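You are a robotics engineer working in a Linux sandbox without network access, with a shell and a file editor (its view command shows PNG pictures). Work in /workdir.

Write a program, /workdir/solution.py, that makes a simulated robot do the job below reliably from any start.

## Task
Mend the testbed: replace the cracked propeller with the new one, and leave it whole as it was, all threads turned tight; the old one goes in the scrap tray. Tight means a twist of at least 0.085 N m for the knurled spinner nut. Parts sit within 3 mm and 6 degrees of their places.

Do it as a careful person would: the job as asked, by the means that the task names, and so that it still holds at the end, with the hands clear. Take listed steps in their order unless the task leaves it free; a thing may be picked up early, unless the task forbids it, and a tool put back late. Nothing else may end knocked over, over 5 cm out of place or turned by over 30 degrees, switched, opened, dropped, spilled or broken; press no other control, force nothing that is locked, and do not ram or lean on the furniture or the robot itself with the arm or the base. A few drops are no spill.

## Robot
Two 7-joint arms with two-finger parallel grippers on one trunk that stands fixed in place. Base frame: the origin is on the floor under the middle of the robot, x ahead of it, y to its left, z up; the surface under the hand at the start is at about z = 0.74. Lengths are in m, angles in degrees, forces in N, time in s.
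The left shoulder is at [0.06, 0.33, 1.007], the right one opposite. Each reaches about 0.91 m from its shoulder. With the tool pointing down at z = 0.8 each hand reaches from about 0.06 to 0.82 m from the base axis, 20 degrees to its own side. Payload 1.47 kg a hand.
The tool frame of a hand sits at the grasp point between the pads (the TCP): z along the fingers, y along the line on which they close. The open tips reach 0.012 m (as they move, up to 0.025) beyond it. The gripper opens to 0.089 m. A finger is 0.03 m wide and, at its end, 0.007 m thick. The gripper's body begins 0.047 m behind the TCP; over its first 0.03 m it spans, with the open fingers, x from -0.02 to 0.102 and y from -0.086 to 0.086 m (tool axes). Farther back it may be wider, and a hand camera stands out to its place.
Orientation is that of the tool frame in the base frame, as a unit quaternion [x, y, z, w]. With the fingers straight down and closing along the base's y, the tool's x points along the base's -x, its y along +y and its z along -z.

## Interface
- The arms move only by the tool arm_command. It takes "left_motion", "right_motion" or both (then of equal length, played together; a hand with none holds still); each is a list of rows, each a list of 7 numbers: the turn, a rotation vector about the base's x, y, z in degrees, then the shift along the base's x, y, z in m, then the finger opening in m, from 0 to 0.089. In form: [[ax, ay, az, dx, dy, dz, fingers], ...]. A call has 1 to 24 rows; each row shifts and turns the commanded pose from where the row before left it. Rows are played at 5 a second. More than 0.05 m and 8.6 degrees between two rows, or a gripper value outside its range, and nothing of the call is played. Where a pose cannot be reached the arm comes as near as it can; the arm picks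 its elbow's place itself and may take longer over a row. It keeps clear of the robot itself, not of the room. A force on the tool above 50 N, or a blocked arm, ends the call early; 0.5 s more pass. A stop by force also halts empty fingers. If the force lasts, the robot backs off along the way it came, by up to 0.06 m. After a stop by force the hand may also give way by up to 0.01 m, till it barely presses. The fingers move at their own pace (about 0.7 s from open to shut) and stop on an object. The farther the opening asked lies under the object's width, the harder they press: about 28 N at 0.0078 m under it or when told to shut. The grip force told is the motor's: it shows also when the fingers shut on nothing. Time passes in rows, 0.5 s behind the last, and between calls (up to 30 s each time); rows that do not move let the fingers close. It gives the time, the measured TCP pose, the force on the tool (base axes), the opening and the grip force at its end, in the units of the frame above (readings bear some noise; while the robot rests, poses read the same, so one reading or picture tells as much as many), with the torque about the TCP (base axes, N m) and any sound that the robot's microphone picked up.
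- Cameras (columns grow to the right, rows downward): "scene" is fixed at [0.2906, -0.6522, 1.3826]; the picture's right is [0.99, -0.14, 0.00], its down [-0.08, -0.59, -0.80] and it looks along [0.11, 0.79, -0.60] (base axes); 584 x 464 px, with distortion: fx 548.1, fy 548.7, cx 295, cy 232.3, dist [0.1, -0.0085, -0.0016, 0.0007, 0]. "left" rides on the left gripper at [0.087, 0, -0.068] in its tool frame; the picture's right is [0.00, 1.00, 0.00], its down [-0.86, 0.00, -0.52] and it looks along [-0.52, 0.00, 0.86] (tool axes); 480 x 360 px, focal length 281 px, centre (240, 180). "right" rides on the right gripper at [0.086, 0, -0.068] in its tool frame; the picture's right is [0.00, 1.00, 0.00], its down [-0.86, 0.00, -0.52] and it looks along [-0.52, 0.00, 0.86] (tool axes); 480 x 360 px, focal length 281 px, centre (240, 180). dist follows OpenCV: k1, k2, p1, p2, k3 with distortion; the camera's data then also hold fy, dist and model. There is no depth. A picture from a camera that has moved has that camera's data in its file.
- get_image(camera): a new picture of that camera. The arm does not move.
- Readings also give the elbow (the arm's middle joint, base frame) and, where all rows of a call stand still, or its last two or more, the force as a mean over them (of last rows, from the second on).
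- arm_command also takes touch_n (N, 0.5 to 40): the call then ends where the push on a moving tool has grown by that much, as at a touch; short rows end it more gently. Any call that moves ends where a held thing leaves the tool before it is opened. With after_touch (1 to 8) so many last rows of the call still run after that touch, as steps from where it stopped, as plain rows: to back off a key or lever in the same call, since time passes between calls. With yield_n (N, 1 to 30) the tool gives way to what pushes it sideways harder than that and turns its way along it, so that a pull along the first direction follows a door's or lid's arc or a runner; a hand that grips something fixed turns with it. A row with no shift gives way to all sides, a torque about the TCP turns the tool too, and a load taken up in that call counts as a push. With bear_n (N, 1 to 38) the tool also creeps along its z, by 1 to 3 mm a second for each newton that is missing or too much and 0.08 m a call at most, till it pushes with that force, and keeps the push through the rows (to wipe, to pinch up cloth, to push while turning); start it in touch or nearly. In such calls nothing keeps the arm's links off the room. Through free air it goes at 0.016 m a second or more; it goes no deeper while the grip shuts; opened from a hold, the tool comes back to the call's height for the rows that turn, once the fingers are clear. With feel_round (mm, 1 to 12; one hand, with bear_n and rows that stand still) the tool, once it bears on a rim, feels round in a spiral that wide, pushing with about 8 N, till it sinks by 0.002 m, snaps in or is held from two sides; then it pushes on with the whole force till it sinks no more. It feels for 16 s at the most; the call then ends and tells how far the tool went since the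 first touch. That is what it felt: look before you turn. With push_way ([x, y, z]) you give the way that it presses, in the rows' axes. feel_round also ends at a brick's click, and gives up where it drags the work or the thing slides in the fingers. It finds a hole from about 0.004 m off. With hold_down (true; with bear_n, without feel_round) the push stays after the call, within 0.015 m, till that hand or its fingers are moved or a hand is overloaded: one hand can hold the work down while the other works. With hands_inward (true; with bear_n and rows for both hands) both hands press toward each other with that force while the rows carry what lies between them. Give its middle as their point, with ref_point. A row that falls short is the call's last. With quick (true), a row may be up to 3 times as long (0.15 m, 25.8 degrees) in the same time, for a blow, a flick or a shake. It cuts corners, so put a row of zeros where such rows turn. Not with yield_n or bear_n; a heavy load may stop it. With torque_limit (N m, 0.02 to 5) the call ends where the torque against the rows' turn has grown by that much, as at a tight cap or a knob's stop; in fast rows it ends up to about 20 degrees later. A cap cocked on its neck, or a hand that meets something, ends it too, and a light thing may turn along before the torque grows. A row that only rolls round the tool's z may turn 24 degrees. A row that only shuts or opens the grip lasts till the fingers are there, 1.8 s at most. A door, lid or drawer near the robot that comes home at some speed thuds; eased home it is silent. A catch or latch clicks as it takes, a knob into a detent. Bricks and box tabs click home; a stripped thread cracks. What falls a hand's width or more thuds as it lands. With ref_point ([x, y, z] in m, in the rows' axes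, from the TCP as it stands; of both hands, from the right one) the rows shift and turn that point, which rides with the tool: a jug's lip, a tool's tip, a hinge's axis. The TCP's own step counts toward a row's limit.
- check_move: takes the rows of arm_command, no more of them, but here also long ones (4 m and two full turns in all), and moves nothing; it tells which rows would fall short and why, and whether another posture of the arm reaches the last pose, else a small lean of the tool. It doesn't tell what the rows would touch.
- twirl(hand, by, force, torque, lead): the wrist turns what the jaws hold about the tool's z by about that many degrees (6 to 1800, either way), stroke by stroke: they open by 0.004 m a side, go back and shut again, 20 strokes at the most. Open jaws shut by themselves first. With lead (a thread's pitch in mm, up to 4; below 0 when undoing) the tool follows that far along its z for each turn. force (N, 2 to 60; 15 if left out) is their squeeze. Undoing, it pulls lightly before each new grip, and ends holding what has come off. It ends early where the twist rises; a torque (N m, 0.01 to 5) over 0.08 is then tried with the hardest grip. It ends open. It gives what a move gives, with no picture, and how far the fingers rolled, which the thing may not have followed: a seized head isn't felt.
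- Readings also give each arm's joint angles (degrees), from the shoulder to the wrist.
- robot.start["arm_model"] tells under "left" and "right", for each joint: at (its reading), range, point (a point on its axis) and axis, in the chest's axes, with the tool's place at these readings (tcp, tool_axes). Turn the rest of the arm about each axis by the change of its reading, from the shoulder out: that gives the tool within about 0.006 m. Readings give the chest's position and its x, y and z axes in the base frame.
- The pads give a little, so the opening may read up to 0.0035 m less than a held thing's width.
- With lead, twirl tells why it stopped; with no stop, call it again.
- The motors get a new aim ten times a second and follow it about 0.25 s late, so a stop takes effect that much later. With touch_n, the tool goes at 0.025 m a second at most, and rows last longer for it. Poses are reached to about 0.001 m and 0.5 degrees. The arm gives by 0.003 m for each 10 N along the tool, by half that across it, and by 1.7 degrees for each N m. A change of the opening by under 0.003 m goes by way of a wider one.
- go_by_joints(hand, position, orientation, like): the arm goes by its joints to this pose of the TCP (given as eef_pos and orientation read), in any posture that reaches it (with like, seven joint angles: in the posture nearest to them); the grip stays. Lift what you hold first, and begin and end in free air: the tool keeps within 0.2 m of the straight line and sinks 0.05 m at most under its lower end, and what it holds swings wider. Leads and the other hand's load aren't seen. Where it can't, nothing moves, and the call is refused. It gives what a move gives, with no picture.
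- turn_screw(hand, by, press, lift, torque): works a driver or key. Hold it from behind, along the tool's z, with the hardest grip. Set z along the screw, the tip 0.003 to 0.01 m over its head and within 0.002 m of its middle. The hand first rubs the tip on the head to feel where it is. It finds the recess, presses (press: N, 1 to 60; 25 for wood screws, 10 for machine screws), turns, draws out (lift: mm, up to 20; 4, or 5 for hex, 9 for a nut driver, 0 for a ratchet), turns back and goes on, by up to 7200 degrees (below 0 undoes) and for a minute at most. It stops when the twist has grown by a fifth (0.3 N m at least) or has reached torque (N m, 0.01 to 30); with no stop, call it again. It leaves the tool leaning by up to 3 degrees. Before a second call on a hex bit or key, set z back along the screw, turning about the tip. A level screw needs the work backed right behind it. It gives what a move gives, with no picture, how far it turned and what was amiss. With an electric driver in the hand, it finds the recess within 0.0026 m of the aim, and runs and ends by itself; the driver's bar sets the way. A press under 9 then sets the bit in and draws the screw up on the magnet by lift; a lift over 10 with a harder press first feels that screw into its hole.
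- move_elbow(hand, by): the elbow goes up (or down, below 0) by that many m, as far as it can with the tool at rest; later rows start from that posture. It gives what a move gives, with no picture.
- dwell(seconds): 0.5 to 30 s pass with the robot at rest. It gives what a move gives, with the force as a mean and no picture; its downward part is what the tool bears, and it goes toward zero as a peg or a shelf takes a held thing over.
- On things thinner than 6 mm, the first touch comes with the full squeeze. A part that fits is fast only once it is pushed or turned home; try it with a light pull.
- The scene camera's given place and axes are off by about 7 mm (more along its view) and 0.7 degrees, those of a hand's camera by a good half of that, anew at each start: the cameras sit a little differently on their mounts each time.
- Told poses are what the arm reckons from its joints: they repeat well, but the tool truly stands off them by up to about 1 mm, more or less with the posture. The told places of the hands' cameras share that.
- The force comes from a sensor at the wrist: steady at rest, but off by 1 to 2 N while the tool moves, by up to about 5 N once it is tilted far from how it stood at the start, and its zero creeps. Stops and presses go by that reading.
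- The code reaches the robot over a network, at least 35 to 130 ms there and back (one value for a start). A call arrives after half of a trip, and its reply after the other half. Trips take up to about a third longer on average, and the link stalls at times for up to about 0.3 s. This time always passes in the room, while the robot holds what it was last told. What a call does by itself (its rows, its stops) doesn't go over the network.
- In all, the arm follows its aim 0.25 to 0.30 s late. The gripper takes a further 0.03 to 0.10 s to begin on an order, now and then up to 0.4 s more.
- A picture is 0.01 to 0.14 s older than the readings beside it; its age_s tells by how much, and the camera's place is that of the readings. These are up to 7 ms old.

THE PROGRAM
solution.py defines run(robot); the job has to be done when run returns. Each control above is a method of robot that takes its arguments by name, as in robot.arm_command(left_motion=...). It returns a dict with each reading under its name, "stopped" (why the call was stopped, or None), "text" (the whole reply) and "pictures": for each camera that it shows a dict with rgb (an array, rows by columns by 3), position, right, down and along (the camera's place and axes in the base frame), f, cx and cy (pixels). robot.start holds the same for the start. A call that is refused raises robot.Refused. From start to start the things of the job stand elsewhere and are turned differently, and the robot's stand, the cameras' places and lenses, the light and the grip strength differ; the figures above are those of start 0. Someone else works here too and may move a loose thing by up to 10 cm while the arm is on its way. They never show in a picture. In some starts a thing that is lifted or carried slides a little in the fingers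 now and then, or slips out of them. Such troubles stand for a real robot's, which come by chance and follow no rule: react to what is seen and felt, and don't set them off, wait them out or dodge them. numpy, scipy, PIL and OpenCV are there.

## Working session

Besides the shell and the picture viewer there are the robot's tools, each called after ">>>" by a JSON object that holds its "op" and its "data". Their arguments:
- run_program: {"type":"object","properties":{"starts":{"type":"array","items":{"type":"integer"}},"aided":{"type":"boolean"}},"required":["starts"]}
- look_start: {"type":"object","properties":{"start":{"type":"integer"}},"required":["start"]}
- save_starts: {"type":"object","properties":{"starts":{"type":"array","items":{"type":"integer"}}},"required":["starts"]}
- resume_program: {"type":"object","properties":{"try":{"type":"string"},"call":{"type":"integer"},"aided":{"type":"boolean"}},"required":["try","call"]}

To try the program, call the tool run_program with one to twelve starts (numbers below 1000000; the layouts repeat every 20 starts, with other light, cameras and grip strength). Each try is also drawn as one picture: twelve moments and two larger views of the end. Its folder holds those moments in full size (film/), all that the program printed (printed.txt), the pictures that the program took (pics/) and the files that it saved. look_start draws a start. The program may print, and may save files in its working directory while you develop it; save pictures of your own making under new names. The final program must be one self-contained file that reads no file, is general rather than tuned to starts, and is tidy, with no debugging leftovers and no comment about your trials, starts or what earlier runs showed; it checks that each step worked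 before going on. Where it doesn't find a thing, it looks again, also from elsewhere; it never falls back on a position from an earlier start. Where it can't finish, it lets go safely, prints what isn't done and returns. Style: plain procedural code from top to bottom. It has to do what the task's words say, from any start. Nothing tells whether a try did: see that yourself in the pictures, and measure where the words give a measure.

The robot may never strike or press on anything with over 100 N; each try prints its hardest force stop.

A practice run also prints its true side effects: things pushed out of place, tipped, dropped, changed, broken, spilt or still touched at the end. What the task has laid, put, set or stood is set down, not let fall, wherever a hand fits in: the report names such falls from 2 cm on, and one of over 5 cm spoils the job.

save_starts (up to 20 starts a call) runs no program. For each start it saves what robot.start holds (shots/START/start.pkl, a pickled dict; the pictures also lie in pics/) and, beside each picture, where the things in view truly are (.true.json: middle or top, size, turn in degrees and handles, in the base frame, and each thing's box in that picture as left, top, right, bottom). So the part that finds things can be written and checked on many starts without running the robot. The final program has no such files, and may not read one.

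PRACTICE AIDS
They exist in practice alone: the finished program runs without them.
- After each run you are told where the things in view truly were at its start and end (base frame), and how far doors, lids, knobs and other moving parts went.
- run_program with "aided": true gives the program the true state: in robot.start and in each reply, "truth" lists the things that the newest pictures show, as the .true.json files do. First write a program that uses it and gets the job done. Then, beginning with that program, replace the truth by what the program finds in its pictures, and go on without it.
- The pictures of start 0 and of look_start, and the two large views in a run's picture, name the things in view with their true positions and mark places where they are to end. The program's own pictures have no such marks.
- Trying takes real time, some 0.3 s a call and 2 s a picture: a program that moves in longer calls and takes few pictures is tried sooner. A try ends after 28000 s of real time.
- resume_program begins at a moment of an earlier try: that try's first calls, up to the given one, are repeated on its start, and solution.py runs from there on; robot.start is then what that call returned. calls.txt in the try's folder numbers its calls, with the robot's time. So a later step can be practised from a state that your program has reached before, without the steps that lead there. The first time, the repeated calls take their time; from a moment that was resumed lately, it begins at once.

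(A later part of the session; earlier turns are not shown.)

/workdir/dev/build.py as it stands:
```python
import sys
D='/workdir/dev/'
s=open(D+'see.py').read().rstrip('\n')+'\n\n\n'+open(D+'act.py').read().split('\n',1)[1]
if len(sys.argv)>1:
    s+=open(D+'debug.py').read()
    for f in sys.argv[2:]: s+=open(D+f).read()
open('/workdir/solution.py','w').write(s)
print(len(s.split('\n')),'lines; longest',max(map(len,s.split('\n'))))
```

```bash
cd /workdir/dev; cat act.py
```

```text
from see import *
# ---------------------------------------------------------------- moving
# An arm keeps its commanded pose (aim), the part that it holds, that part's pose in the tool's frame
# (hold) and the poses at which a step went wrong (balked). Both arms share the scene: the testbed's
# pose (bed), the turn of its propeller (blades), where each part was last seen (places) and where the
# guard can be put down.
# A hand works with its camera looking outward, a quarter turn to its own side, where the wrist is free.

CRUISE, CARRY, WRIST_MIDDLE, BLADE_GRIP = 0.92, 0.843, 140, 0.038


def make_arm(robot, scene, name, side):
    arm = SimpleNamespace(robot=robot, scene=scene, name=name, side=side, reading=robot.start, opening=WIDEST,
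                          held=None, hold=None, mark=None, mount=None, correction=np.eye(4), balked=[])
    arm.aim = measured(arm)
    return arm


def measured(arm):
    pose = frame(*arm.reading[arm.name + "_eef_pos"])
    pose[:3, :3] = Rotation.from_quat(arm.reading[arm.name + "_orientation"]).as_matrix()
    return pose


def call(arm, control, **arguments):
    """Use one of the robot's controls; why it stopped early, if it did."""
    arm.reading = getattr(arm.robot, control)(**arguments)
    return arm.reading["stopped"] or ""


def row(arm, shift, turn):
    return [float(value) for value in (*turn, *shift, arm.opening)]


def play(arm, shift, turn, count, **options):
    """Spread a shift and a turn over so many rows."""
    rows = [row(arm, np.divide(shift, count), np.divide(turn, count))] * count
    for done in range(0, count, 24):
        stop = call(arm, "arm_command", **{arm.name + "_motion": rows[done:done + 24]}, **options)
        if stop:
            return stop
    return ""


def grip(arm, opening):
    arm.opening = opening
    play(arm, np.zeros(3), np.zeros(3), 1)


def gripping(arm, part):
    return -0.003 < arm.reading[arm.name + "_grip_width"] - part.width < 0.007


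def plumb(tool):
    """The tool's pose, swung about its closing line till it points down."""
    return frame(*tool[:3, 3], heading(tool @ frame(yaw=90)) - 90) @ DOWN


def swing(arm, tool):
    """How far the hand is turned toward its own side, counted within the wrist's range."""
    return (arm.side * heading(plumb(tool) @ DOWN) + 35) % 360 - 35


def unwind(arm, goal):
    """Roll the long way round where the short way would wind the wrist up."""
    roll = difference(arm.aim, goal)[1][2]
    wound = arm.reading[arm.name + "_joint angles"][6] + WRIST_MIDDLE + arm.side * roll
    turns = round((swing(arm, goal) - wound) / 360)
    if abs(roll) > 20 and turns:
        roll += arm.side * 360 * turns
        if play(arm, np.zeros(3), [0, 0, roll], int(abs(roll) / 20) + 1):
            raise Mishap("the wrist was stopped")
        arm.aim = arm.aim @ frame(yaw=-roll)


def move(arm, goal, pace=0.04, touch=None):
    """Go straight to a pose; with touch (N), stop at a contact and tell whether there was one."""
    unwind(arm, goal)
    shift, turn = difference(arm.aim, goal)
    count = int(max(norm(shift) / (min(pace, 0.012) if arm.held else pace), norm(turn) / 8)) + 1
    stop = play(arm, shift, turn, count, **({"touch_n": touch} if touch else {}))
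    left, skew = difference(measured(arm), goal)
    if arm.held and not gripping(arm, arm.held):
        raise Mishap(f"the {arm.held.name} has slipped out")
    if touch and "as much as was asked" in stop:
        arm.aim = frame(*-shift * (left @ shift) / max(shift @ shift, 1e-9)) @ goal
        return True
    if stop or norm(left) > 0.004 or norm(skew) > 2.5:
        arm.aim = measured(arm)
        raise Mishap(f"the {arm.name} hand did not get there: {stop or 'out of reach'}")
    arm.aim = goal
    return False


def ease(arm, goal, touch=8):
    """Go slowly along a way that ought to be free."""
    if move(arm, goal, pace=0.005, touch=touch):
        raise Mishap(f"the {arm.name} hand met something on its way")


def travel(arm, goal):
    """Rise clear of the work if the way is long, go across, and come down with care."""
    shift, turn = difference(arm.aim, goal)
    far = norm(shift[:2]) > 0.01 or norm(turn) > 10
    clear = CARRY + arm.held.grip if arm.held else CRUISE
    if far and arm.aim[2, 3] < clear - 0.002:
        move(arm, at_height(arm.aim, clear), pace=0.015)
    above = at_height(goal, max(goal[2, 3], min(arm.aim[2, 3], CRUISE + 0.02)))
    if far and max(tilt(arm.aim @ DOWN), tilt(goal @ DOWN)) > 8:
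        move(arm, plumb(arm.aim))
        move(arm, plumb(above))
    if above[2, 3] > goal[2, 3] + 0.002:
        move(arm, above)
        ease(arm, goal)
    else:
        move(arm, goal)


def outward(arm, place, z, back=0.0):
    """The tool's pose at a height over a place, drawn back so that the camera sees more of it."""
    return frame(*place[:2, 3], z, 90 * arm.side) @ frame(x=-back) @ DOWN


def withdraw(arm):
    travel(arm, frame(0.28, arm.side * 0.48, 1.08, arm.side * 140) @ DOWN)


def clearance(arm, part, tool):
    """How near fingers and hand, in this pose, come to the testbed and to the other things."""
    places = arm.scene.places
    points = [apply(places[other.name], other.bulk) for other in LOOSE if other is not part and other.name in places]
    x, y, z = apply(inv(tool), np.vstack(points + [apply(arm.scene.bed, FIXTURES)])).T
    fingers = np.max([abs(x) - 0.015, abs(y) - part.opening / 2 - 0.02 + z / 2, z - 0.025], 0)
    body = np.max([-0.03 - x, x - 0.102, abs(y) - 0.086, z + 0.047], 0)
    return np.minimum(fingers, body).min()


# ---------------------------------------------------------------- looking

def look(arm):
    """A picture of the hand's camera at rest."""
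    call(arm, "dwell", seconds=0.5)
    view = make_view(arm.robot.get_image(camera=arm.name)["pictures"][arm.name], arm.correction)
    if arm.mount is None:
        view.tool = measured(arm)
    else:
        view.tool = view.told @ inv(arm.mount)
        arm.aim = mean_pose([arm.aim, view.tool])
    return view


def look_from(arm, station):
    """A picture from a station, or from as near to it as the hand gets."""
    try:
        travel(arm, station)
    except Mishap:
        if arm.held and not gripping(arm, arm.held):
            raise
    return look(arm)


def find_testbed(arm):
    """The testbed's rough pose, from where the hand stands or else from along the table."""
    for station in (arm.aim, frame(0.35, 0.2, 1.1) @ DOWN, frame(0.35, 0.0, 1.1) @ DOWN):
        view = look_from(arm, station)
        guesses = spot(view, PLATE, station, TABLE, 0.4)
        if guesses:
            pose, share = fit(view, PLATE.shapes, guesses, [0.01, 0.01, 0.01, 0, 0, 5], (12, 8, 4, 2))
            if share > 0.4:
                return frame(*pose[:2, 3], TABLE, wrap(heading(pose), 90))
    raise Mishap("the testbed was not found")


def calibrate(arm):
    """Find how the hand's camera truly sits, from the open fingers and the testbed's plate."""
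    arm.opening, bed = WIDEST, arm.scene.bed
    views = [look_from(arm, outward(arm, bed @ frame(x=-nearer), z, back))
             for nearer, back, z in ((0.04, 0.04, 1.0), (0.025, 0.03, 0.97), (0.01, 0.025, 0.94))]
    mount = mean_pose([inv(view.tool) @ view.told for view in views])

    def fingers(start):
        return [(view, FINGERS, lambda step: inv(mount @ start @ nudge(step))) for view in views]

    def plate(view):
        return view, PLATE.shapes, lambda step: inv(view.told @ rough @ nudge(step)) @ bed @ frame(*step[6:])

    rough = nudge(solve(fingers(np.eye(4)), [0.005, 0.005, 0.008, 0, 0, 0], (20, 20, 12, 6, 3)))
    views[0].camera = views[0].told @ rough
    bed, _ = fit(views[0], PLATE.shapes, [bed], [0.01, 0.01, 0, 0, 0, 5], (12, 8, 4))
    step = solve(fingers(rough) + [plate(view) for view in views],
                 [0.003] * 3 + [0.4] * 3 + [0.005, 0.005, 0.0002, 2], (6, 4, 3, 2, 2))
    correction, bed = rough @ nudge(step), bed @ frame(*step[6:])
    views[0].camera = views[0].told @ correction
    if min(agreement(views[0], PLATE.shapes, bed), agreement(views[0], FINGERS, views[0].told @ inv(mount))) < 0.2:
        raise Mishap(f"the {arm.name} camera could not be calibrated")
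    arm.mount, arm.correction, arm.scene.bed = mount, correction, at_height(bed, TABLE)


def find_axis(arm, view):
    """Place the testbed anew, as the arm's error changes with its posture."""
    pose, share = fit(view, PLATE.shapes, [arm.scene.bed], [0.002, 0.002, 0.0002, 0, 0, 0.3], (4, 2, 2))
    if share > PLATE.proof and apart(pose, arm.scene.bed) < 0.002:
        arm.scene.bed = at_height(pose, TABLE)


def seat(arm, part):
    """Where a part belongs on the testbed."""
    return at_height(arm.scene.bed, part.home) @ frame(yaw=arm.scene.blades if part in (OLD, NEW) else 90)


def sits(arm, part, pose):
    error = inv(seat(arm, part)) @ pose
    return norm(error[:3, 3]) < 0.003 and tilt(error) < 4 and abs(wrap(heading(error), part.period)) < 4


def mounted(arm, pose):
    return apart(pose, arm.scene.bed) < 0.015 and pose[2, 3] > PLATE_TOP + 0.02


def lying(pose):
    return 45 < tilt(pose) < 110


def footing(part, pose):
    """The level pose under a part that stands or lies."""
    return pose @ inv(part.toppled) if tilt(pose) > 45 else pose


def floors(arm, part, pose):
    """The heights at which a part may stand in this place."""
    x, y = (inv(arm.scene.bed) @ pose)[:2, 3]
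    offset = max(abs(x), abs(y))
    if offset > PLATE_WIDTH / 2:
        return part.floors if np.hypot(x, y) < (0.3 if part.period == ROUND else 0.45) else ()
    return () if part is TRAY else (part.home,) if offset < 0.015 else (PLATE_TOP,)


def moved(shapes, pose):
    return [(apply(pose, corners), weight) for corners, weight in shapes]


def refine_small(arm, view, part, guess):
    """The pose near a guess that suits a round part best: on the shaft, on its foot or on its side."""
    if mounted(arm, guess):
        heights = [frame(z=lift) @ seat(arm, part) for lift in (0, 0.004, 0.008, 0.012)]
        pose, share = fit(view, part.shapes[:1], heights, [0.0002, 0.0002, 0.003, 0, 0, 0])
        hidden_hole = 0.15 if part is WASHER else 0
        return seat(arm, part) if sits(arm, part, pose) else pose, share + hidden_hole
    if lying(guess):
        guess = guess @ frame(z=part.level) @ frame(x=-part.toppled[2, 3]) @ nudge([0, 0, 0, 0, 90, 0])
    pose, share = fit(view, part.shapes, [guess], [0.003, 0.003, 0, 0, 0, 0])
    middle = frame(x=part.level - part.toppled[0, 3]) @ part.toppled
    turns = [guess @ frame(yaw=yaw) for yaw in range(0, 360, 30)]
    fallen, fallen_share = fit(view, moved(part.shapes, middle), turns, [0.003, 0.003, 0, 0, 0, 15])
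    return (fallen @ middle, fallen_share) if fallen_share > share + 0.05 else (pose, share)


def refine_guard(view, guess):
    """The guard's pose, level or aslant: its knob gives the place, its rings the tilt, its spokes the turn."""
    def best(shapes, poses):
        return sorted(poses, key=lambda pose: -agreement(view, shapes, pose))

    pivot, rings = frame(z=GUARD.level), GUARD.shapes[:5]
    knob = frame(*(guess @ pivot)[:3, 3])
    knob, share = fit(view, moved(rings[:1], inv(pivot)), [knob], [0.02] * 3 + [0] * 3, (8, 4, 2))
    if share < 0.5:
        return guess, 0
    tilts = [knob @ nudge([0, 0, 0, *turn, 0]) @ inv(pivot) for turn in product(range(-30, 31, 6), repeat=2)]
    pose, _ = fit(view, rings, best(rings, tilts)[:4], [0.005] * 3 + [5, 5, 0], (8, 5, 3, 2))
    pose = best(GUARD.shapes, [pose @ frame(yaw=yaw) for yaw in range(45)])[0]
    pose, share = fit(view, GUARD.shapes, [pose], [0.003] * 3 + [2, 2, 3])
    return best(EYELETS, [pose, pose @ frame(yaw=45)])[0], share


def refine_long(view, part, guess):
    """The pose of the tray or a propeller: level or, where that suits clearly better, aslant or upside down."""
    pose, share = fit(view, part.shapes, [guess], [0.003, 0.003, 0.0005, 0.5, 0.5, 3])
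    if part is TRAY:
        return pose, share
    pivot = frame(z=part.level)
    middle = frame(*(guess @ pivot)[:3, 3], heading(guess))
    tilts = [middle @ nudge([0, 0, 0, 0, pitch, 0]) @ nudge([0, 0, 0, roll, 0, 0])
             for pitch, roll in product((-14, 0, 14), (0, 180))]
    fallen, fallen_share = fit(view, moved(part.shapes, inv(pivot)), tilts, [0.01] * 3 + [8, 10, 5], (12, 8, 5, 3, 2))
    if fallen_share - 0.1 > share and tilt(fallen) > 6:
        return fallen @ inv(pivot), fallen_share - 0.1
    return pose, share


def find(arm, view, part, around, span):
    """The pose of a part that lies free near the given one, or None if it is not seen."""
    def refine(guess):
        if part.period == ROUND:
            return refine_small(arm, view, part, guess)
        return refine_guard(view, guess) if part is GUARD else refine_long(view, part, guess)

    if apart(view.tool, arm.scene.bed) < 0.03:
        find_axis(arm, view)
    pose, share = refine(around)
    if part.period == 180 or share < max(part.proof, 0.45):
        heights = part.floors + (() if part is TRAY else (PLATE_TOP, part.home))
        others = [refine(guess) for z in heights for guess in spot(view, part, around, z, span)
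                  if z in floors(arm, part, guess)]
        pose, share = max([(pose, share)] + others, key=lambda found: found[1])
    return pose if share >= part.proof else None


def approach(arm, part, pose):
    """The pose at a part's foot over which the hand had best take it. Where room is short, a part is
    taken off its middle or askew."""
    def merit(way):
        level, drawback = way
        tool = level @ frame(z=part.grip) @ DOWN
        tried = any(apart(tool, other) < 0.02 and norm(difference(tool, other)[1]) < 40 for other in arm.balked)
        room = min(clearance(arm, part, tool), 0.008)
        return room - drawback - 0.006 * tried - 5e-6 * abs(swing(arm, tool) - 90) - (not 10 < swing(arm, tool) < 275)

    if part in (TRAY, GUARD):
        yaw = arm.side * (100 + wrap(arm.side * heading(pose) - 100, part.period))
        return pose @ frame(yaw=yaw - heading(pose)) if tilt(pose) > 6 else frame(*pose[:3, 3], yaw)
    if part.period == ROUND and mounted(arm, pose):
        return frame(*pose[:3, 3], arm.side * 90)
    ways = []
    if part.period == ROUND:
        middle = frame(*pose[:3, 3])
        if lying(pose):
            ways.append((footing(part, pose), 0))
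            middle = ways[0][0] @ frame(x=part.toppled[0, 3] - part.level)
        for yaw, offset in product(range(0, 360, 15), (0, -0.008, 0.008)):
            askew = 0 if not lying(pose) else 0.005 if yaw % 180 == 0 else 0.0065
            ways.append((middle @ frame(yaw=yaw) @ frame(x=offset), askew + abs(offset) / 3))
    else:
        for yaw, offset in product((0, 180), (0,) if mounted(arm, pose) else (0, -BLADE_GRIP, BLADE_GRIP)):
            x, y, z = apply(pose, np.array([offset, 0, part.level]))
            ways.append((frame(x, y, max(z - part.level, TABLE), heading(pose) + yaw), abs(offset) / 8))
    return max(ways, key=merit)[0]
< truncated lines 337-373 >
...art's pose in the tool's frame, allowing for a slide from the given one, and its agreement."""
    if part.period == ROUND:
        slides, spread = [frame(z=z) for z in (0, -0.004, 0.004)], [0, 0, 0.003, 0, 0, 0]
    else:
        steps = np.diag([0.005, 0, 0.005, 0, 5, 5])[[0, 2, 4, 5]]
        slides = [frame(z=0.012) @ nudge(step) @ frame(z=-0.012) for step in (np.zeros(6), *steps, *-steps)]
        spread = [0.003, 0.001, 0.003, 0.5, 3, 3]
    pose, share = fit(view, part.shapes, [view.tool @ slide @ hold for slide in slides], spread, (8, 5, 3, 2))
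    return inv(view.tool) @ pose, share


def check_hold(arm, view):
    """Follow a slide of the held part; whether its pose is known. A small round one shows only that it slid."""
    hold, share = in_hand(view, arm.held, arm.hold)
    if arm.held.period == ROUND:
        return abs(hold[2, 3] - arm.mark[2, 3]) < 0.002
    if share > arm.held.proof:
        arm.hold = hold
    return share > arm.held.proof


def free_spots(arm, part):
    """Places where the table is bare enough for a part, the nearest to the wished one first."""
    wish, radius = arm.scene.bed @ part.wish, max(part.room)
    for less, (back, aside) in product((0, 0.009), ((0, 0), (-0.06, 0), (0.06, 0), (0, -0.06), (0, 0.06))):
        view = look_from(arm, outward(arm, wish @ frame(x=aside), TABLE + 0.06 + 2 * radius, radius / 2 + back))
        places, rgb = plan(view, wish, TABLE, radius + 0.12, 0.002)
        shade = np.log(cv2.GaussianBlur(rgb.mean(2), (0, 0), 0.8) + 0.02)
        bare = (chroma(cv2.blur(rgb, (3, 3)))[1] < 0.2) & (shade > -1.2) & (norm(np.gradient(shade), axis=0) < 0.07)
        oval = cv2.getStructuringElement(cv2.MORPH_ELLIPSE, [int((half - less) / 0.002) * 2 - 1 for half in part.room])
        spots = places[cv2.erode(bare.astype(np.uint8), oval, borderValue=0) > 0]
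        if len(spots):
            return [frame(*spot, 90 * arm.side) for spot in spots[norm(spots - wish[:3, 3], axis=1).argsort()]]
    raise Mishap("there is no free room on the table")


# ---------------------------------------------------------------- handling

SQUEEZE, PITCH, TIGHT, LEAN = 0.01, 0.8, 0.15, 23


def twirl(arm, by, **options):
    arm.opening = NUT.opening
    stop = call(arm, "twirl", hand=arm.name, by=by, force=20, lead=PITCH * float(np.sign(by)), **options)
    arm.aim = measured(arm)
    return stop


def unscrew(arm):
    """Undo the nut between the fingers till it comes off in them."""
    height = arm.aim[2, 3]
    for _ in range(6):
        stop = twirl(arm, -1800)
        if "come off" in stop:
            arm.opening = NUT.width - SQUEEZE
            return
        if stop:
            raise Mishap(f"undoing the nut stopped: {stop}")
        height = min(height + 0.002, SHAFT_TOP - 0.002 + NUT.grip)
        ease(arm, at_height(arm.aim, height))
    raise Mishap("the nut does not come off")


def grasp(arm, part):
    """Take a part from wherever it lies and lift it clear."""
    arm.opening = part.opening
    pose = locate(arm, part)
    level = approach(arm, part, pose)
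    goal = level @ frame(z=part.grip) @ DOWN
    hold = inv(goal) @ pose
    if not lying(pose):
        hold = hold @ frame(yaw=part.period * round((heading(level) - heading(pose)) / part.period))
    travel(arm, goal @ frame(z=-0.035))
    if move(arm, goal, pace=0.004, touch=4):
        move(arm, frame(z=0.002) @ arm.aim)
    if arm.aim[2, 3] > goal[2, 3] + 0.007:
        raise Mishap(f"the fingers do not get down to the {part.name}")
    if not lying(pose):
        arm.mark, share = in_hand(look(arm), part, hold)
        if norm(arm.mark[:3, 3] - hold[:3, 3]) > 0.004 or (part.period != ROUND and share < part.proof):
            raise Mishap(f"the {part.name} is not between the fingers")
    grip(arm, part.width - SQUEEZE)
    if not gripping(arm, part):
        grip(arm, part.opening)
        raise Mishap(f"the fingers missed the {part.name}")
    if part is NUT and mounted(arm, pose):
        unscrew(arm)
    arm.held, arm.hold, arm.balked = part, hold, []
    del arm.scene.places[part.name]
    ease(arm, frame(z=0.06 if 6 < tilt(pose) < 45 else 0.026 if mounted(arm, pose) else 0.015) @ arm.aim, touch=15)


def foot(arm):
    return (arm.aim @ arm.hold)[2, 3]


def release(arm, place):
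    part, arm.held = arm.held, None
    arm.scene.places[part.name] = place
    grip(arm, part.opening)


def set_down(arm, place):
    """Lower the held part till it stands in that place, and let go; a propeller may be upside down."""
    if arm.held.period != ROUND and arm.hold[2, 2] > 0:
        place = place @ arm.held.toppled
    travel(arm, frame(z=0.03) @ place @ inv(arm.hold))
    if arm.held.period != ROUND:
        check_hold(arm, look(arm))
    travel(arm, frame(z=0.012) @ place @ inv(arm.hold))
    touched = move(arm, frame(z=-0.012) @ place @ inv(arm.hold), pace=0.0015, touch=3)
    if not touched or foot(arm) > place[2, 3] + 0.009:
        raise Mishap(f"the {arm.held.name} did not come to rest")
    release(arm, place if tilt(place) > 45 else frame(*place[:3, 3], heading(place)))


def leaning(arm, place):
    """For a part held on its side: a pose from which it falls onto its foot, and which the hand can reach."""
    def merit(pose):
        return min(clearance(arm, arm.held, pose @ inv(arm.hold)), 0.01) - 1e-5 * abs(wrap(heading(pose) - 110, 360))

    poses = [place @ frame(yaw=yaw) @ nudge([0, 0, 0, 0, -LEAN, 0]) for yaw in range(-70, 181, 20)]
    for pose in sorted(poses, key=merit, reverse=True):
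        goal = pose @ inv(arm.hold)
        above = at_height(goal, arm.aim[2, 3])
        move(arm, plumb(above))
        rows = [row(arm, *difference(arm.aim, above)), row(arm, *difference(above, goal))]
        if "every row is in reach" in arm.robot.check_move(**{arm.name + "_motion": rows})["text"]:
            return pose
    raise Mishap(f"the {arm.held.name} cannot be stood up")


def held_as(arm, pose):
    """Whether the held part lies in the fingers as it would in that pose under the hand."""
    error = inv(pose) @ frame(z=arm.held.grip) @ DOWN @ arm.hold
    return norm(error[:3, 3]) < 0.002 and tilt(error) < 5


def park(arm):
    """Put the held part on the table, on its foot if the grip allows."""
    place = arm.scene.guard_rest if arm.held is GUARD else free_spots(arm, arm.held)[0]
    if arm.held.period != ROUND:
        set_down(arm, place)
    elif held_as(arm, arm.held.toppled):
        set_down(arm, leaning(arm, place))
    else:
        poses = [place @ frame(z=arm.held.grip, yaw=yaw) @ DOWN @ arm.hold for yaw in range(-70, 161, 10)]
        set_down(arm, min(poses, key=lambda pose: abs(wrap(heading(footing(arm.held, pose)) - 90, 360))))


def turn_over(giver):
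    """Pass a propeller that is upside down to the other hand, which takes it from behind and lays it down."""
    part, taker = giver.held, giver.other
    travel(giver, frame(0.4, 0, 0.97) @ nudge([0, 0, 0, -90 * giver.side, 0, 0]) @ frame(yaw=90 * giver.side) @ DOWN)
    check_hold(giver, look(giver))
    pose = max((giver.aim @ giver.hold @ frame(yaw=yaw) for yaw in (0, 180)), key=lambda pose: -pose[2, 0])
    goal = pose @ frame(x=-BLADE_GRIP, z=part.grip) @ DOWN
    try:
        taker.opening = part.opening
        travel(taker, goal @ frame(z=-0.15))
        ease(taker, goal)
        grip(taker, part.width - SQUEEZE)
        if not gripping(taker, part):
            raise Mishap(f"the {taker.name} hand missed the {part.name}")
        taker.held, taker.hold, giver.held = part, inv(goal) @ pose, None
        grip(giver, part.opening)
    finally:
        for arm in (taker, giver):
            if not arm.held:
                grip(arm, part.opening)
                move(arm, arm.aim @ frame(z=-0.15))
                withdraw(arm)
    attempt(let_go, taker)


def pick(arm, part):
    """Get a part into the hand; one that goes on the shaft upright and by its middle."""
    for _ in range(5):
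        if arm.held is not part:
            grasp(arm, part)
        if part in (GUARD, OLD) or held_as(arm, frame()):
            return
        if part is NEW and held_as(arm, part.toppled):
            turn_over(arm)
        else:
            park(arm)
    raise Mishap(f"the {part.name} does not stand")


def take_off(arm, part):
    """Take a part off the testbed and stand it on the table."""
    pick(arm, part)
    park(arm)
    if mounted(arm, locate(arm, part)):
        raise Mishap(f"the {part.name} is still on the testbed")


def make_room(arm, part):
    """Stand the guard elsewhere if a small part has come to lie by it or under it."""
    scene, opening = arm.scene, arm.opening
    small = [scene.places[other.name] for other in (NUT, WASHER) if other.name in scene.places]
    rest = max(scene.guard_spots, key=lambda spot: min(apart(spot, pose) for pose in small))
    gap = apart(scene.places[GUARD.name], scene.places[part.name])
    if gap < 0.125 and apart(rest, scene.places[part.name]) > gap + 0.015:
        scene.guard_rest = rest
        attempt(take_off, arm, GUARD)
        arm.opening = opening


def scrap(arm):
    """Lay the cracked propeller in the tray."""
    pick(arm, OLD)
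    set_down(arm, at_height(approach(arm, TRAY, locate(arm, TRAY)), TRAY_FLOOR))
    pose = locate(arm, OLD)
    corners = apply(inv(locate(arm, TRAY)) @ pose, np.vstack([corners for corners, _ in OLD.shapes]))
    if (np.abs(corners).max(0) > TROUGH.max(0)).any():
        raise Mishap("the cracked propeller does not lie in the tray")


def insert(arm, part):
    """Bring a part over the shaft or the pins, line it up by sight and lower it till it bears."""
    pick(arm, part)
    for z in (CARRY, (PIN_TOP if part is GUARD else SHAFT_TOP) + 0.005):
        travel(arm, at_height(seat(arm, part), z) @ inv(arm.hold))
        view = look(arm)
        find_axis(arm, view)
        if not check_hold(arm, view):
            raise Mishap(f"the {part.name} has slid in the fingers")
    travel(arm, at_height(seat(arm, part), z) @ inv(arm.hold))
    move(arm, frame(z=-0.008) @ seat(arm, part) @ inv(arm.hold), pace=0.0015, touch=3)
    if foot(arm) > part.home + 0.002:
        stop = play(arm, np.zeros(3), np.zeros(3), 2, bear_n=5, feel_round=4)
        arm.aim = measured(arm)
        if not gripping(arm, part) or foot(arm) > part.home + (0.008 if "it sank" in stop else 0.003):
            raise Mishap(f"the {part.name} does not go on")
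    if part is GUARD and not (check_hold(arm, look(arm)) and sits(arm, part, arm.aim @ arm.hold)):
        raise Mishap("the guard has missed its pins")


def put_on(arm, part):
    insert(arm, part)
    release(arm, seat(arm, part))
    if not sits(arm, part, locate(arm, part)):
        raise Mishap(f"the {part.name} does not sit right")


def screw_on(arm):
    """Start the nut on its thread, take it anew and turn it tight, with the fingertips over the washer."""
    insert(arm, NUT)
    arm.held, arm.scene.places[NUT.name] = None, arm.aim @ arm.hold
    twirl(arm, 360)
    if not mounted(arm, locate(arm, NUT)):
        raise Mishap("the nut did not stay on the shaft")
    goal = frame(z=0.002) @ seat(arm, NUT) @ frame(z=NUT.grip) @ DOWN
    travel(arm, goal)
    for _ in range(5):
        stop = twirl(arm, 1800, torque=TIGHT)
        if stop:
            break
        ease(arm, at_height(arm.aim, goal[2, 3]))
    if not sits(arm, NUT, locate(arm, NUT)) or "rose to the torque" not in stop:
        raise Mishap("the nut is not down and tight")


# ---------------------------------------------------------------- the job

def recover(arm):
    """After a mishap get clear of the work. A part that is caught is let go; one that is free is
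    parked, so as to grip it anew."""
    call(arm, "dwell", seconds=2)
    arm.aim, part = measured(arm), arm.held
    if part and not gripping(arm, part):
        arm.held = None
    if not arm.held:
        grip(arm, max(arm.opening, part.opening if part else NUT.opening))
    if arm.aim[2, 3] < CRUISE and move(arm, frame(z=0.025) @ arm.aim, pace=0.002, touch=7) and arm.held:
        release(arm, arm.aim @ arm.hold)
    if arm.held:
        park(arm)


def attempt(step, arm, *arguments):
    """Do a step, and do it again after a mishap."""
    for tries in range(10):
        try:
            if tries:
                recover(arm)
            return step(arm, *arguments)
        except (Mishap, arm.robot.Refused) as mishap:
            print(f"Mishap: {mishap}")
            arm.balked.append(arm.aim)
    raise Defeat("a step failed again and again")


def let_go(arm):
    """Put down what the hand still holds, and take the hand away."""
    if arm.held:
        park(arm)
    withdraw(arm)


def give_up(arm):
    """Leave the hand empty and clear; a part that finds no place is lowered till it rests on something."""
    try:
        attempt(let_go, arm)
    except Defeat:
        if arm.held:
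            play(arm, [0, 0, TABLE - arm.aim[2, 3]], np.zeros(3), 24, touch_n=3)
        grip(arm, WIDEST / 2)
        play(arm, [0, 0, 0.1], np.zeros(3), 24, touch_n=8)


def run(robot):
    scene = SimpleNamespace(bed=None, blades=-90, places={}, guard_rest=None, guard_spots=[])
    left, right = make_arm(robot, scene, "left", 1), make_arm(robot, scene, "right", -1)
    left.other, right.other = right, left
    to_do = ["take off guard, nut and washer", "lay the cracked propeller in the tray",
             "fit the new propeller, the washer and the nut", "fit the guard"]
    try:
        attempt(withdraw, right)
        scene.bed = attempt(find_testbed, left)
        attempt(calibrate, left)
        scene.blades = wrap(heading(inv(scene.bed) @ attempt(search, left, OLD, 1)) + 90, 180) - 90
        scene.places = {part.name: seat(left, part) for part in (GUARD, NUT, WASHER, OLD)}
        scene.guard_spots = attempt(free_spots, left, GUARD)
        scene.guard_rest = scene.guard_spots[0]
        for part in (GUARD, NUT, WASHER):
            attempt(take_off, left, part)
        attempt(withdraw, left)
        to_do.pop(0)

        attempt(calibrate, right)
        attempt(locate, right, NEW)
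        attempt(locate, right, TRAY)
        attempt(scrap, right)
        to_do.pop(0)

        for tries in range(3):
            if tries:
                attempt(take_off, left, NUT)
                attempt(take_off, left, WASHER)
                attempt(withdraw, left)
            attempt(put_on, right, NEW)
            attempt(withdraw, right)
            attempt(put_on, left, WASHER)
            attempt(screw_on, left)
            if sits(left, NEW, attempt(locate, left, NEW)):
                break
        else:
            raise Defeat("the new propeller does not stay in line")
        to_do.pop(0)

        attempt(put_on, left, GUARD)
        to_do = ["take the hand away"]
        attempt(withdraw, left)
        print("The testbed is mended.")
    except Defeat as defeat:
        print(f"Stopped: {defeat}. Not done: {'; '.join(to_do)}.")
        give_up(left)
        give_up(right)
```

```bash
cd /workdir/dev; sed -n 333,376p act.py; cat slips.py
```

```text
        for yaw, offset in product((0, 180), (0,) if mounted(arm, pose) else (0, -BLADE_GRIP, BLADE_GRIP)):
            x, y, z = apply(pose, np.array([offset, 0, part.level]))
            ways.append((frame(x, y, max(z - part.level, TABLE), heading(pose) + yaw), abs(offset) / 8))
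    return max(ways, key=merit)[0]


def search(arm, part, first):
    """Look over the table from one station after another."""
    stations = [(0.08, 0.08, 90), (0.08, -0.12, 90), (0.14, 0.02, 20), (0.14, 0.18, 20), (0.08, -0.02, 200),
                (0.08, -0.3, 90)]
    for back, aside, turn in stations[first:] + stations[:first]:
        station = arm.scene.bed @ frame(-back, arm.side * aside, 0.22, arm.side * turn)
        pose = find(arm, look_from(arm, station @ DOWN), part, at_height(station, TABLE), 0.3)
        if pose is not None:
            return pose
    raise Mishap(f"the {part.name} was not found")


def locate(arm, part):
    """Hover over a part, or else search for it, till it is seen where it was seen before; its pose."""
    places = arm.scene.places
    hover = frame(x=-0.03, z=0.16) if part is TRAY else frame(z=part.grip + 0.035)
    if part is WASHER:
        places.setdefault(part.name, seat(arm, part))
    for tries in range(6):
        last = pose = None
        if part.name in places:
            if part.period == ROUND:
                make_room(arm, part)
            travel(arm, approach(arm, part, places[part.name]) @ hover @ DOWN)
            last = places.pop(part.name)
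            pose = find(arm, look(arm), part, last, 0.12)
        pose = places[part.name] = search(arm, part, tries) if pose is None else pose
        if last is not None and apart(last, pose) < 0.009 and abs(tilt(last) - tilt(pose)) < 20:
            if abs(wrap(heading(last) - heading(pose), part.period)) < 20:
                return pose
    raise Mishap(f"the {part.name} could not be made out")


def in_hand(view, part, hold):
    """A part's pose in the tool's frame, allowing for a slide from the given one, and its agreement."""
    if part.period == ROUND:
        slides, spread = [frame(z=z) for z in (0, -0.004, 0.004)], [0, 0, 0.003, 0, 0, 0]
    else:

import random as _random, os as _os
_rnd = _random.Random(_os.urandom(8))
_call = call
def call(arm, control, **kw):
    key = arm.name + '_motion'
    if control == 'arm_command' and arm.held and 'touch_n' not in kw and 'bear_n' not in kw and _LEFT.get(arm.held.name, 0) > 0:
        rows = kw[key]
        for k, r in enumerate(rows):
            if _rnd.random() < norm(r[3:6]) * _RATE[arm.held.name]:
                _LEFT[arm.held.name] -= 1
                loose = r[:6] + [arm.held.width + 0.003]
                _call(arm, control, **{key: rows[:min(k, 22)] + [loose, loose]})
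                m = measured(arm)
                _log('DROP', arm.held.name, 'at', (inv(arm.scene.bed) @ m @ arm.hold)[:3, 3] * 1000)
                _S['dropped'] = arm.held
                _call(arm, control, **{key: [[0] * 6 + [r[6]]] * 4})
                return 'the held thing left the tool'
    return _call(arm, control, **kw)
_find2 = find
def find(arm, view, part, *a):
    t = _S['truth'].get(_NAME.get(part.name, part.name))
    r = _find2(arm, view, part, *a)
    if _S.get('dropped') is part and r is not None:
        _S['dropped'] = None
        _log('LANDED', part.name, (np.array(t['centre']) - arm.scene.bed[:3, 3]) * 1000, 'yaw', t['yaw'], 'tilt', t['tilt'])
    return r
```

```bash
cd /workdir/dev; cat see.py
```

```text
"""Replace the cracked propeller of the motor testbed.

The left hand handles guard, nut and washer, the right hand the propellers. Things are found in the
hand cameras by laying their known outlines on the edges of a picture. Poses are 4 x 4 matrices in
the base frame, lengths are in m and angles in degrees; a part's origin is the middle of its foot.
"""
from itertools import product
from types import SimpleNamespace

import cv2
import numpy as np
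from numpy.linalg import inv, norm
from scipy.ndimage import gaussian_filter1d
from scipy.optimize import least_squares
from scipy.spatial.transform import Rotation


class Mishap(Exception):
    """A step did not work and may be tried again."""


class Defeat(Exception):
    """The job cannot be finished."""


# ---------------------------------------------------------------- geometry

def nudge(step):
    """The pose given by a shift and a rotation vector."""
    pose = np.eye(4)
    pose[:3, :3] = cv2.Rodrigues(np.radians(np.array(step[3:6], float)))[0]
    pose[:3, 3] = step[:3]
    return pose


def frame(x=0.0, y=0.0, z=0.0, yaw=0.0):
    return nudge([x, y, z, 0, 0, yaw])


def difference(start, goal):
    """Shift and rotation vector, in the outer frame's axes, that lead from one pose to another."""
    turn = Rotation.from_matrix(goal[:3, :3] @ start[:3, :3].T)
    return goal[:3, 3] - start[:3, 3], turn.as_rotvec(degrees=True)


def mean_pose(poses):
    return poses[0] @ nudge(np.mean([np.r_[difference(np.eye(4), inv(poses[0]) @ pose)] for pose in poses], 0))


def apply(pose, points):
    return points @ pose[:3, :3].T + pose[:3, 3]


def heading(pose):
    return np.degrees(np.arctan2(pose[1, 0], pose[0, 0]))


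def tilt(pose):
    return np.degrees(np.arccos(np.clip(pose[2, 2], -1, 1)))


def apart(one, other):
    return norm(one[:2, 3] - other[:2, 3])


def wrap(angle, period):
    return (angle + period / 2) % period - period / 2


def at_height(pose, z):
    return frame(z=z - pose[2, 3]) @ pose


def ring(radius, z, x=0.0, y=0.0):
    turn = np.linspace(0, 2 * np.pi, 41)
    return np.c_[x + radius * np.cos(turn), y + radius * np.sin(turn), np.full(41, z)]


def rim(length, width, z, x=0.0, y=0.0):
    circle = np.c_[np.cos(np.arange(0, 2 * np.pi, 0.03)), np.sin(np.arange(0, 2 * np.pi, 0.03))]
    square = circle / np.abs(circle).max(1, keepdims=True)
    return np.c_[square * [length / 2, width / 2] + [x, y], np.full(len(square), z)]


def turned(*profile):
    return np.vstack([ring(radius, z) for radius, z in profile])


def slab(length, width, radius, *levels):
    return np.vstack([ring(radius, z, i * (length / 2 - radius), j * (width / 2 - radius))
                      for z in levels for i in (-1, 1) for j in (-1, 1)])


# ---------------------------------------------------------------- the things
# A shape is a convex body with the colour weights that are higher inside it (SHINY: any), or a wire with None.
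# level: height of the coloured body; period: the turn that leaves a thing alike; proof: the least
# agreement with a picture that counts as seen; floors: what it may stand on; grip: TCP over the
# foot; width, opening: its own and the fingers' there; home: height of its foot on the testbed;
# bulk: points that the hand must keep clear of; toppled: its pose when it has fallen over; wish,
# room: where it is best put down, from the testbed's axis, and the half axes of the oval it needs there.

TABLE, PLATE_TOP, TRAY_FLOOR, BLOCK_TOP, PIN_TOP, SHAFT_TOP = 0.74, 0.75, 0.744, 0.752, 0.803, 0.826
PLATE_WIDTH, WIRE_RADIUS, WIDEST = 0.1888, 0.0012, 0.089
ROUND = 1
PALE, SHINY = np.ones(3) / 3, np.zeros(3)
DOWN = np.diag([-1.0, 1, -1, 1])


def tint(hue):
    return np.cos(np.radians(hue - np.array([0, 120, 240])))


def propeller(name, hue, floor):
    blade = np.array([[9, 5.1, 7.4], [18, 7.7, 8], [30, 10.4, 8.4], [45, 9.8, 7.7], [60, 7.9, 7], [70, 5, 6.6],
                      [75.9, 1.6, 5.6], [75.9, -1.5, 5.4], [70, -4.2, 4.4], [60, -5.3, 4.2], [45, -6.1, 3],
                      [30, -6.3, 1.7], [9, -3.5, 2.1]]) / 1000
    return SimpleNamespace(name=name, hue=hue, level=0.0045, period=180, proof=0.45, floors=(TABLE, floor),
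                           grip=0.0265, width=0.0144, opening=0.032, home=0.802, bulk=rim(0.152, 0.02, 0.009),
                           wish=frame(-0.11, -0.2), room=(0.036, 0.09), toppled=nudge([0, 0, 0.009, 180, 0, 0]),
                           shapes=[(blade, tint(hue)), (blade * [-1, -1, 1], tint(hue))])


FINGERS = [(np.array([(x, side * y, z) for x in (-0.015, 0.015) for y in (0.0463, 0.052) for z in (0, 0.0101)]
                     + [(x, side * 0.044, z) for x in (-0.0135, 0.0135) for z in (-0.02, 0.0095)]), -PALE)
           for side in (-1, 1)]
WIRES = ([ring(0.043, 0.0605), ring(0.07, 0.0605), ring(0.092, 0.042), ring(0.092, 0.022)]
         + [apply(frame(yaw=yaw), np.array([[0.02, 0, 0.0607], [0.081, 0, 0.0607], [0.094, 0, 0.045]]))
            for yaw in range(0, 360, 45)])
EYELETS = [(ring(0.0052, 0.0017, x, y), None) for x in (-0.063, 0.063) for y in (-0.063, 0.063)]
KNOB = turned((0.012, 0.0646), (0.012, 0.0794), (0.0112, 0.0813), (0.0093, 0.0821))
SPINNER = turned((0.0087, 0.0008), (0.0088, 0.011), (0.0073, 0.016), (0.0052, 0.019), (0.0019, 0.0226))
TROUGH = np.vstack([slab(0.185, 0.08, 0.0085, 0), slab(0.19, 0.085, 0.0085, 0.0218)])

FIXTURES = np.vstack([rim(PLATE_WIDTH, PLATE_WIDTH, 0.01), ring(0.018, 0.06), ring(0.003, 0.086),
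                      rim(0.024, 0.052, 0.035, 0, 0.042), rim(0.03, 0.026, 0.02, 0.035, -0.032)]
                     + [ring(0.006, 0.063, x, y) for x in (-0.063, 0.063) for y in (-0.063, 0.063)])
CAGE = np.vstack(WIRES + [KNOB] + [wire for wire, _ in EYELETS])

PLATE = SimpleNamespace(name="testbed", hue=-141, level=0.01, period=90, proof=0.3,
                        shapes=[(slab(PLATE_WIDTH, PLATE_WIDTH, 0.01, 0.0011, 0.01), tint(-141) - PALE / 2)])
TRAY = SimpleNamespace(name="scrap tray", hue=0, level=0.02, period=180, proof=0.4, floors=(TABLE,),
                       bulk=rim(0.19, 0.085, 0.022), shapes=[(TROUGH, tint(0))])
GUARD = SimpleNamespace(name="guard", hue=18, level=0.073, period=90, proof=0.3, floors=(TABLE,),
                        grip=0.089, width=0.024, opening=0.05, home=0.792, bulk=CAGE,
                        wish=frame(0.02, 0.215), room=(0.098, 0.098),
                        shapes=[(KNOB, tint(18))] + [(wire, None) for wire in WIRES] + EYELETS)
NUT = SimpleNamespace(name="nut", hue=-97, level=0.009, period=ROUND, proof=0.48, floors=(TABLE,),
                      grip=0.0275, width=0.0175, opening=0.034, home=0.819, bulk=SPINNER,
                      wish=frame(-0.14, 0.05), room=(0.037, 0.037), toppled=nudge([0.014, 0, 0.0088, 0, -90, 0]),
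                      shapes=[(SPINNER, tint(-97))])
WASHER = SimpleNamespace(name="washer", hue=None, level=0.0082, period=ROUND, proof=0.82, floors=(TABLE,),
                         grip=0.027, width=0.018, opening=0.032, home=0.811, bulk=ring(0.009, 0.0082),
                         wish=frame(-0.14, 0.05), room=(0.037, 0.037), toppled=nudge([0.011, 0, 0.009, 0, -90, 0]),
                         shapes=[(ring(0.009, 0.0082), SHINY), (ring(0.0027, 0.0082), -PALE)])
OLD = propeller("cracked propeller", 47, TRAY_FLOOR)
NEW = propeller("new propeller", 125, BLOCK_TOP)
LOOSE = (TRAY, GUARD, NUT, WASHER, OLD, NEW)


# ---------------------------------------------------------------- pictures

def balance(rgb):
    """Colours as multiples of the table's, which is the commonest pale colour."""
    some = rgb[::3, ::3].reshape(-1, 3) + 1.0
    cast = np.log(some[:, [0, 2]] / some[:, [1]])
    count, reds, blues = np.histogram2d(*cast.T, 50, [[-0.4, 0.6], [-0.7, 0.3]], weights=some.min(1) ** 2)
    i, j = np.unravel_index(cv2.GaussianBlur(count, (0, 0), 1).argmax(), count.shape)
    table = norm(cast - [reds[i] + 0.01, blues[j] + 0.01], axis=1) < 0.08
    return (rgb / np.percentile(some[table], 75, axis=0)).astype(np.float32)


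def make_view(picture, correction):
    told = np.eye(4)
    told[:3, :3] = Rotation.from_matrix(np.array([picture[k] for k in ("right", "down", "along")]).T).as_matrix()
    told[:3, 3] = picture["position"]
    return SimpleNamespace(rgb=balance(picture["rgb"]), told=told, camera=told @ correction, f=picture["f"],
                           centre=np.array([picture["cx"], picture["cy"]]) - 0.5)


def pixels(view, points):
    """Where points, given in the camera's frame, lie in the picture."""
    return points[..., :2] / np.maximum(points[..., 2:], 0.01) * view.f + view.centre


def plan(view, around, z, span, cell):
    """The picture laid onto a level square: the cells' places and colours, black where out of view."""
    offsets = np.arange(-span, span, cell)
    x, y = np.meshgrid(around[0, 3] + offsets, around[1, 3] + offsets)
    places = np.dstack([x, y, np.full_like(x, z)])
    grid = pixels(view, apply(inv(view.camera), places)).clip(-9, 9999).astype(np.float32)
    return places, cv2.remap(view.rgb, grid, None, cv2.INTER_LINEAR)


def chroma(rgb):
    """Hue and saturation."""
    colour = rgb @ tint(0) + 1j * (rgb @ tint(90))
    return np.angle(colour, deg=True), np.abs(colour) / (rgb.max(-1) + 0.05)


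def contour(view, shapes, pose):
    """Points on the outlines and wires, their normals in the picture and their colour weights."""
    points, normals, weights = [], [], []
    for corners, weight in shapes:
        flat = pixels(view, apply(pose, corners))
        if weight is not None:
            order = cv2.convexHull(flat.astype(np.float32), returnPoints=False)[:, 0]
            order = np.r_[order, order[0]]
            corners, flat = corners[order], flat[order]
        sides = np.diff(flat, axis=0)
        run = np.r_[0, np.cumsum(norm(sides, axis=1))]
        marks = np.linspace(0, run[-1], int(np.clip(run[-1] / 3, 16, 150)), endpoint=False) + 0.3
        index = np.clip(np.searchsorted(run, marks) - 1, 0, len(sides) - 1)
        points.append(np.column_stack([np.interp(marks, run, column) for column in corners.T]))
        normals.append(sides[index, ::-1] * [1, -1] / np.diff(run)[index, None].clip(1e-9))
        weights.append(np.tile(np.full(3, np.nan) if weight is None else weight, (len(marks), 1)))
    return np.vstack(points), np.vstack(normals), np.vstack(weights)


def match(view, shapes, pose, reach):
    """For each contour point the clearest edge or wire within reach (pixels), and how clear it is (0 to 1)."""
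    points, normals, weights = contour(view, shapes, pose)
    depth, flat = apply(pose, points)[:, 2:], pixels(view, apply(pose, points))
    along = np.arange(-reach - 8, reach + 8.1, 0.5)
    grid = (flat[:, None] + along[:, None] * normals[:, None]).clip(-9, 9999).astype(np.float32)
    profile = cv2.remap(view.rgb, grid, None, cv2.INTER_LINEAR, borderMode=cv2.BORDER_REPLICATE)
    slope = gaussian_filter1d(profile, 1.6, axis=1, order=1)
    rows, middle = np.arange(len(flat))[:, None], np.flatnonzero(np.abs(along) <= reach + 0.5)
    half = np.rint(2 * WIRE_RADIUS * view.f / depth.clip(0.06)).astype(int).clip(3, 12)
    change = norm(slope, axis=2)
    wire = np.minimum(change[rows, middle - half], change[rows, middle + half])
    edge = -np.einsum("ntc,nc->nt", slope[:, middle], weights)
    response = np.select([np.isnan(weights[:, :1]), weights.any(1)[:, None]], [wire, edge], change[:, middle] / 1.7)
    best = response[:, 1:-1].argmax(1)
    before, peak, after = response[rows, best[:, None] + np.arange(3)].T
    best = best + np.clip((after - before) / np.maximum(4 * peak - 2 * before - 2 * after, 1e-9), -0.5, 0.5)
    in_view = (np.abs(flat - view.centre) < view.centre - 3).all(1)
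    return points, normals, flat, best / 2 - reach, np.clip(40 * peak - 0.2, 0, 1) * in_view


def solve(terms, spread, reaches):
    """The parameters, of the given prior spread, that lay each (view, shapes, placing) on its edges."""
    free = np.diag(spread)[:, np.array(spread) > 0]
    scaled = np.zeros(free.shape[1])
    for reach in reaches:
        matches = [match(view, shapes, placing(free @ scaled), reach) for view, shapes, placing in terms]

        def misses(trial):
            costs = [trial]
            for (view, _, placing), (points, normals, flat, offset, clear) in zip(terms, matches):
                moved = pixels(view, apply(placing(free @ trial), points)) - flat
                miss = ((moved * normals).sum(1) - offset) * 4 / reach
                costs.append(np.sign(miss) * np.sqrt(clear * np.log1p(miss ** 2)))
            return np.concatenate(costs)

        scaled = least_squares(misses, scaled, max_nfev=8).x
    return free @ scaled


def agreement(view, shapes, pose):
    """The share of the contour that lies on a clear edge or wire."""
    *_, offset, clear = match(view, shapes, inv(view.camera) @ pose, 3)
    return np.mean(clear * np.exp(-(offset / 1.5) ** 2))


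def fit(view, shapes, guesses, spread, reaches=(6, 3, 2)):
    """Refine each guess within the spread (in the part's axes); the best pose and its agreement."""
    poses = []
    for guess in guesses:
        seen = inv(view.camera) @ guess
        poses.append(guess @ nudge(solve([(view, shapes, lambda step: seen @ nudge(step))], spread, reaches)))
    shares = [agreement(view, shapes, pose) for pose in poses]
    return poses[np.argmax(shares)], max(shares)


def spot(view, part, around, z, span):
    """Rough poses of the likeliest patches, by colour and footprint, for a part whose foot is at z."""
    bodies = [corners for corners, weight in part.shapes if weight is not None]
    size = max(norm(corners[:, :2], axis=1).max() for corners in bodies)
    cell = 0.002 if size > 0.05 else 0.001
    places, rgb = plan(view, around, z + part.level, span + size, cell)
    hue, saturation = chroma(rgb)
    half = int(size / cell) + 6
    scores, yaws = [], range(0, part.period, 5)
    for yaw in yaws:
        prints = np.zeros((len(bodies), 2 * half + 1, 2 * half + 1), np.float32)
        for canvas, corners in zip(prints, bodies):
            outline = np.rint(apply(frame(yaw=yaw), corners)[:, :2] / cell * (0.85 if size < 0.05 else 1)) + half
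            cv2.fillConvexPoly(canvas, cv2.convexHull(outline.astype(np.int32)), 1)
        if part.hue is None:
            face, hole = prints[0] - cv2.dilate(prints[1], np.ones((3, 3))), prints[1]
            pale = np.log(rgb.min(2) + 0.1)
            mean, square, centre = (cv2.filter2D(image, -1, kernel / kernel.sum())
                                    for image, kernel in ((pale, face), (pale ** 2, face), (pale, hole)))
            scores.append(mean - centre - 2 * np.sqrt(np.abs(square - mean ** 2)) + 0.3)
        else:
            body = prints.max(0)
            rim = cv2.dilate(body, np.ones((11, 11))) - cv2.dilate(body, np.ones((5, 5)))
            coloured = (np.abs(wrap(hue - part.hue, 360)) < 13) & (saturation > 0.2)
            scores.append(cv2.filter2D(coloured.astype(np.float32), -1, body / body.sum() - rim / rim.sum()))
    best = np.max(scores, 0)
    rows, columns = np.nonzero((best == cv2.dilate(best, np.ones((half, half)))) & (best > 0.25))
    return [frame(*places[i, j, :2], z, yaws[np.argmax([score[i, j] for score in scores])])
            for i, j in sorted(zip(rows, columns), key=lambda cell: -best[cell])[:4]]
```

```bash
cd /workdir/dev; python3 build.py debug; ls /workdir/runs | tail -5
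```

```text
1128 lines; longest 309
027_start3
027_start5
027_start6
027_start7
027_start9
```

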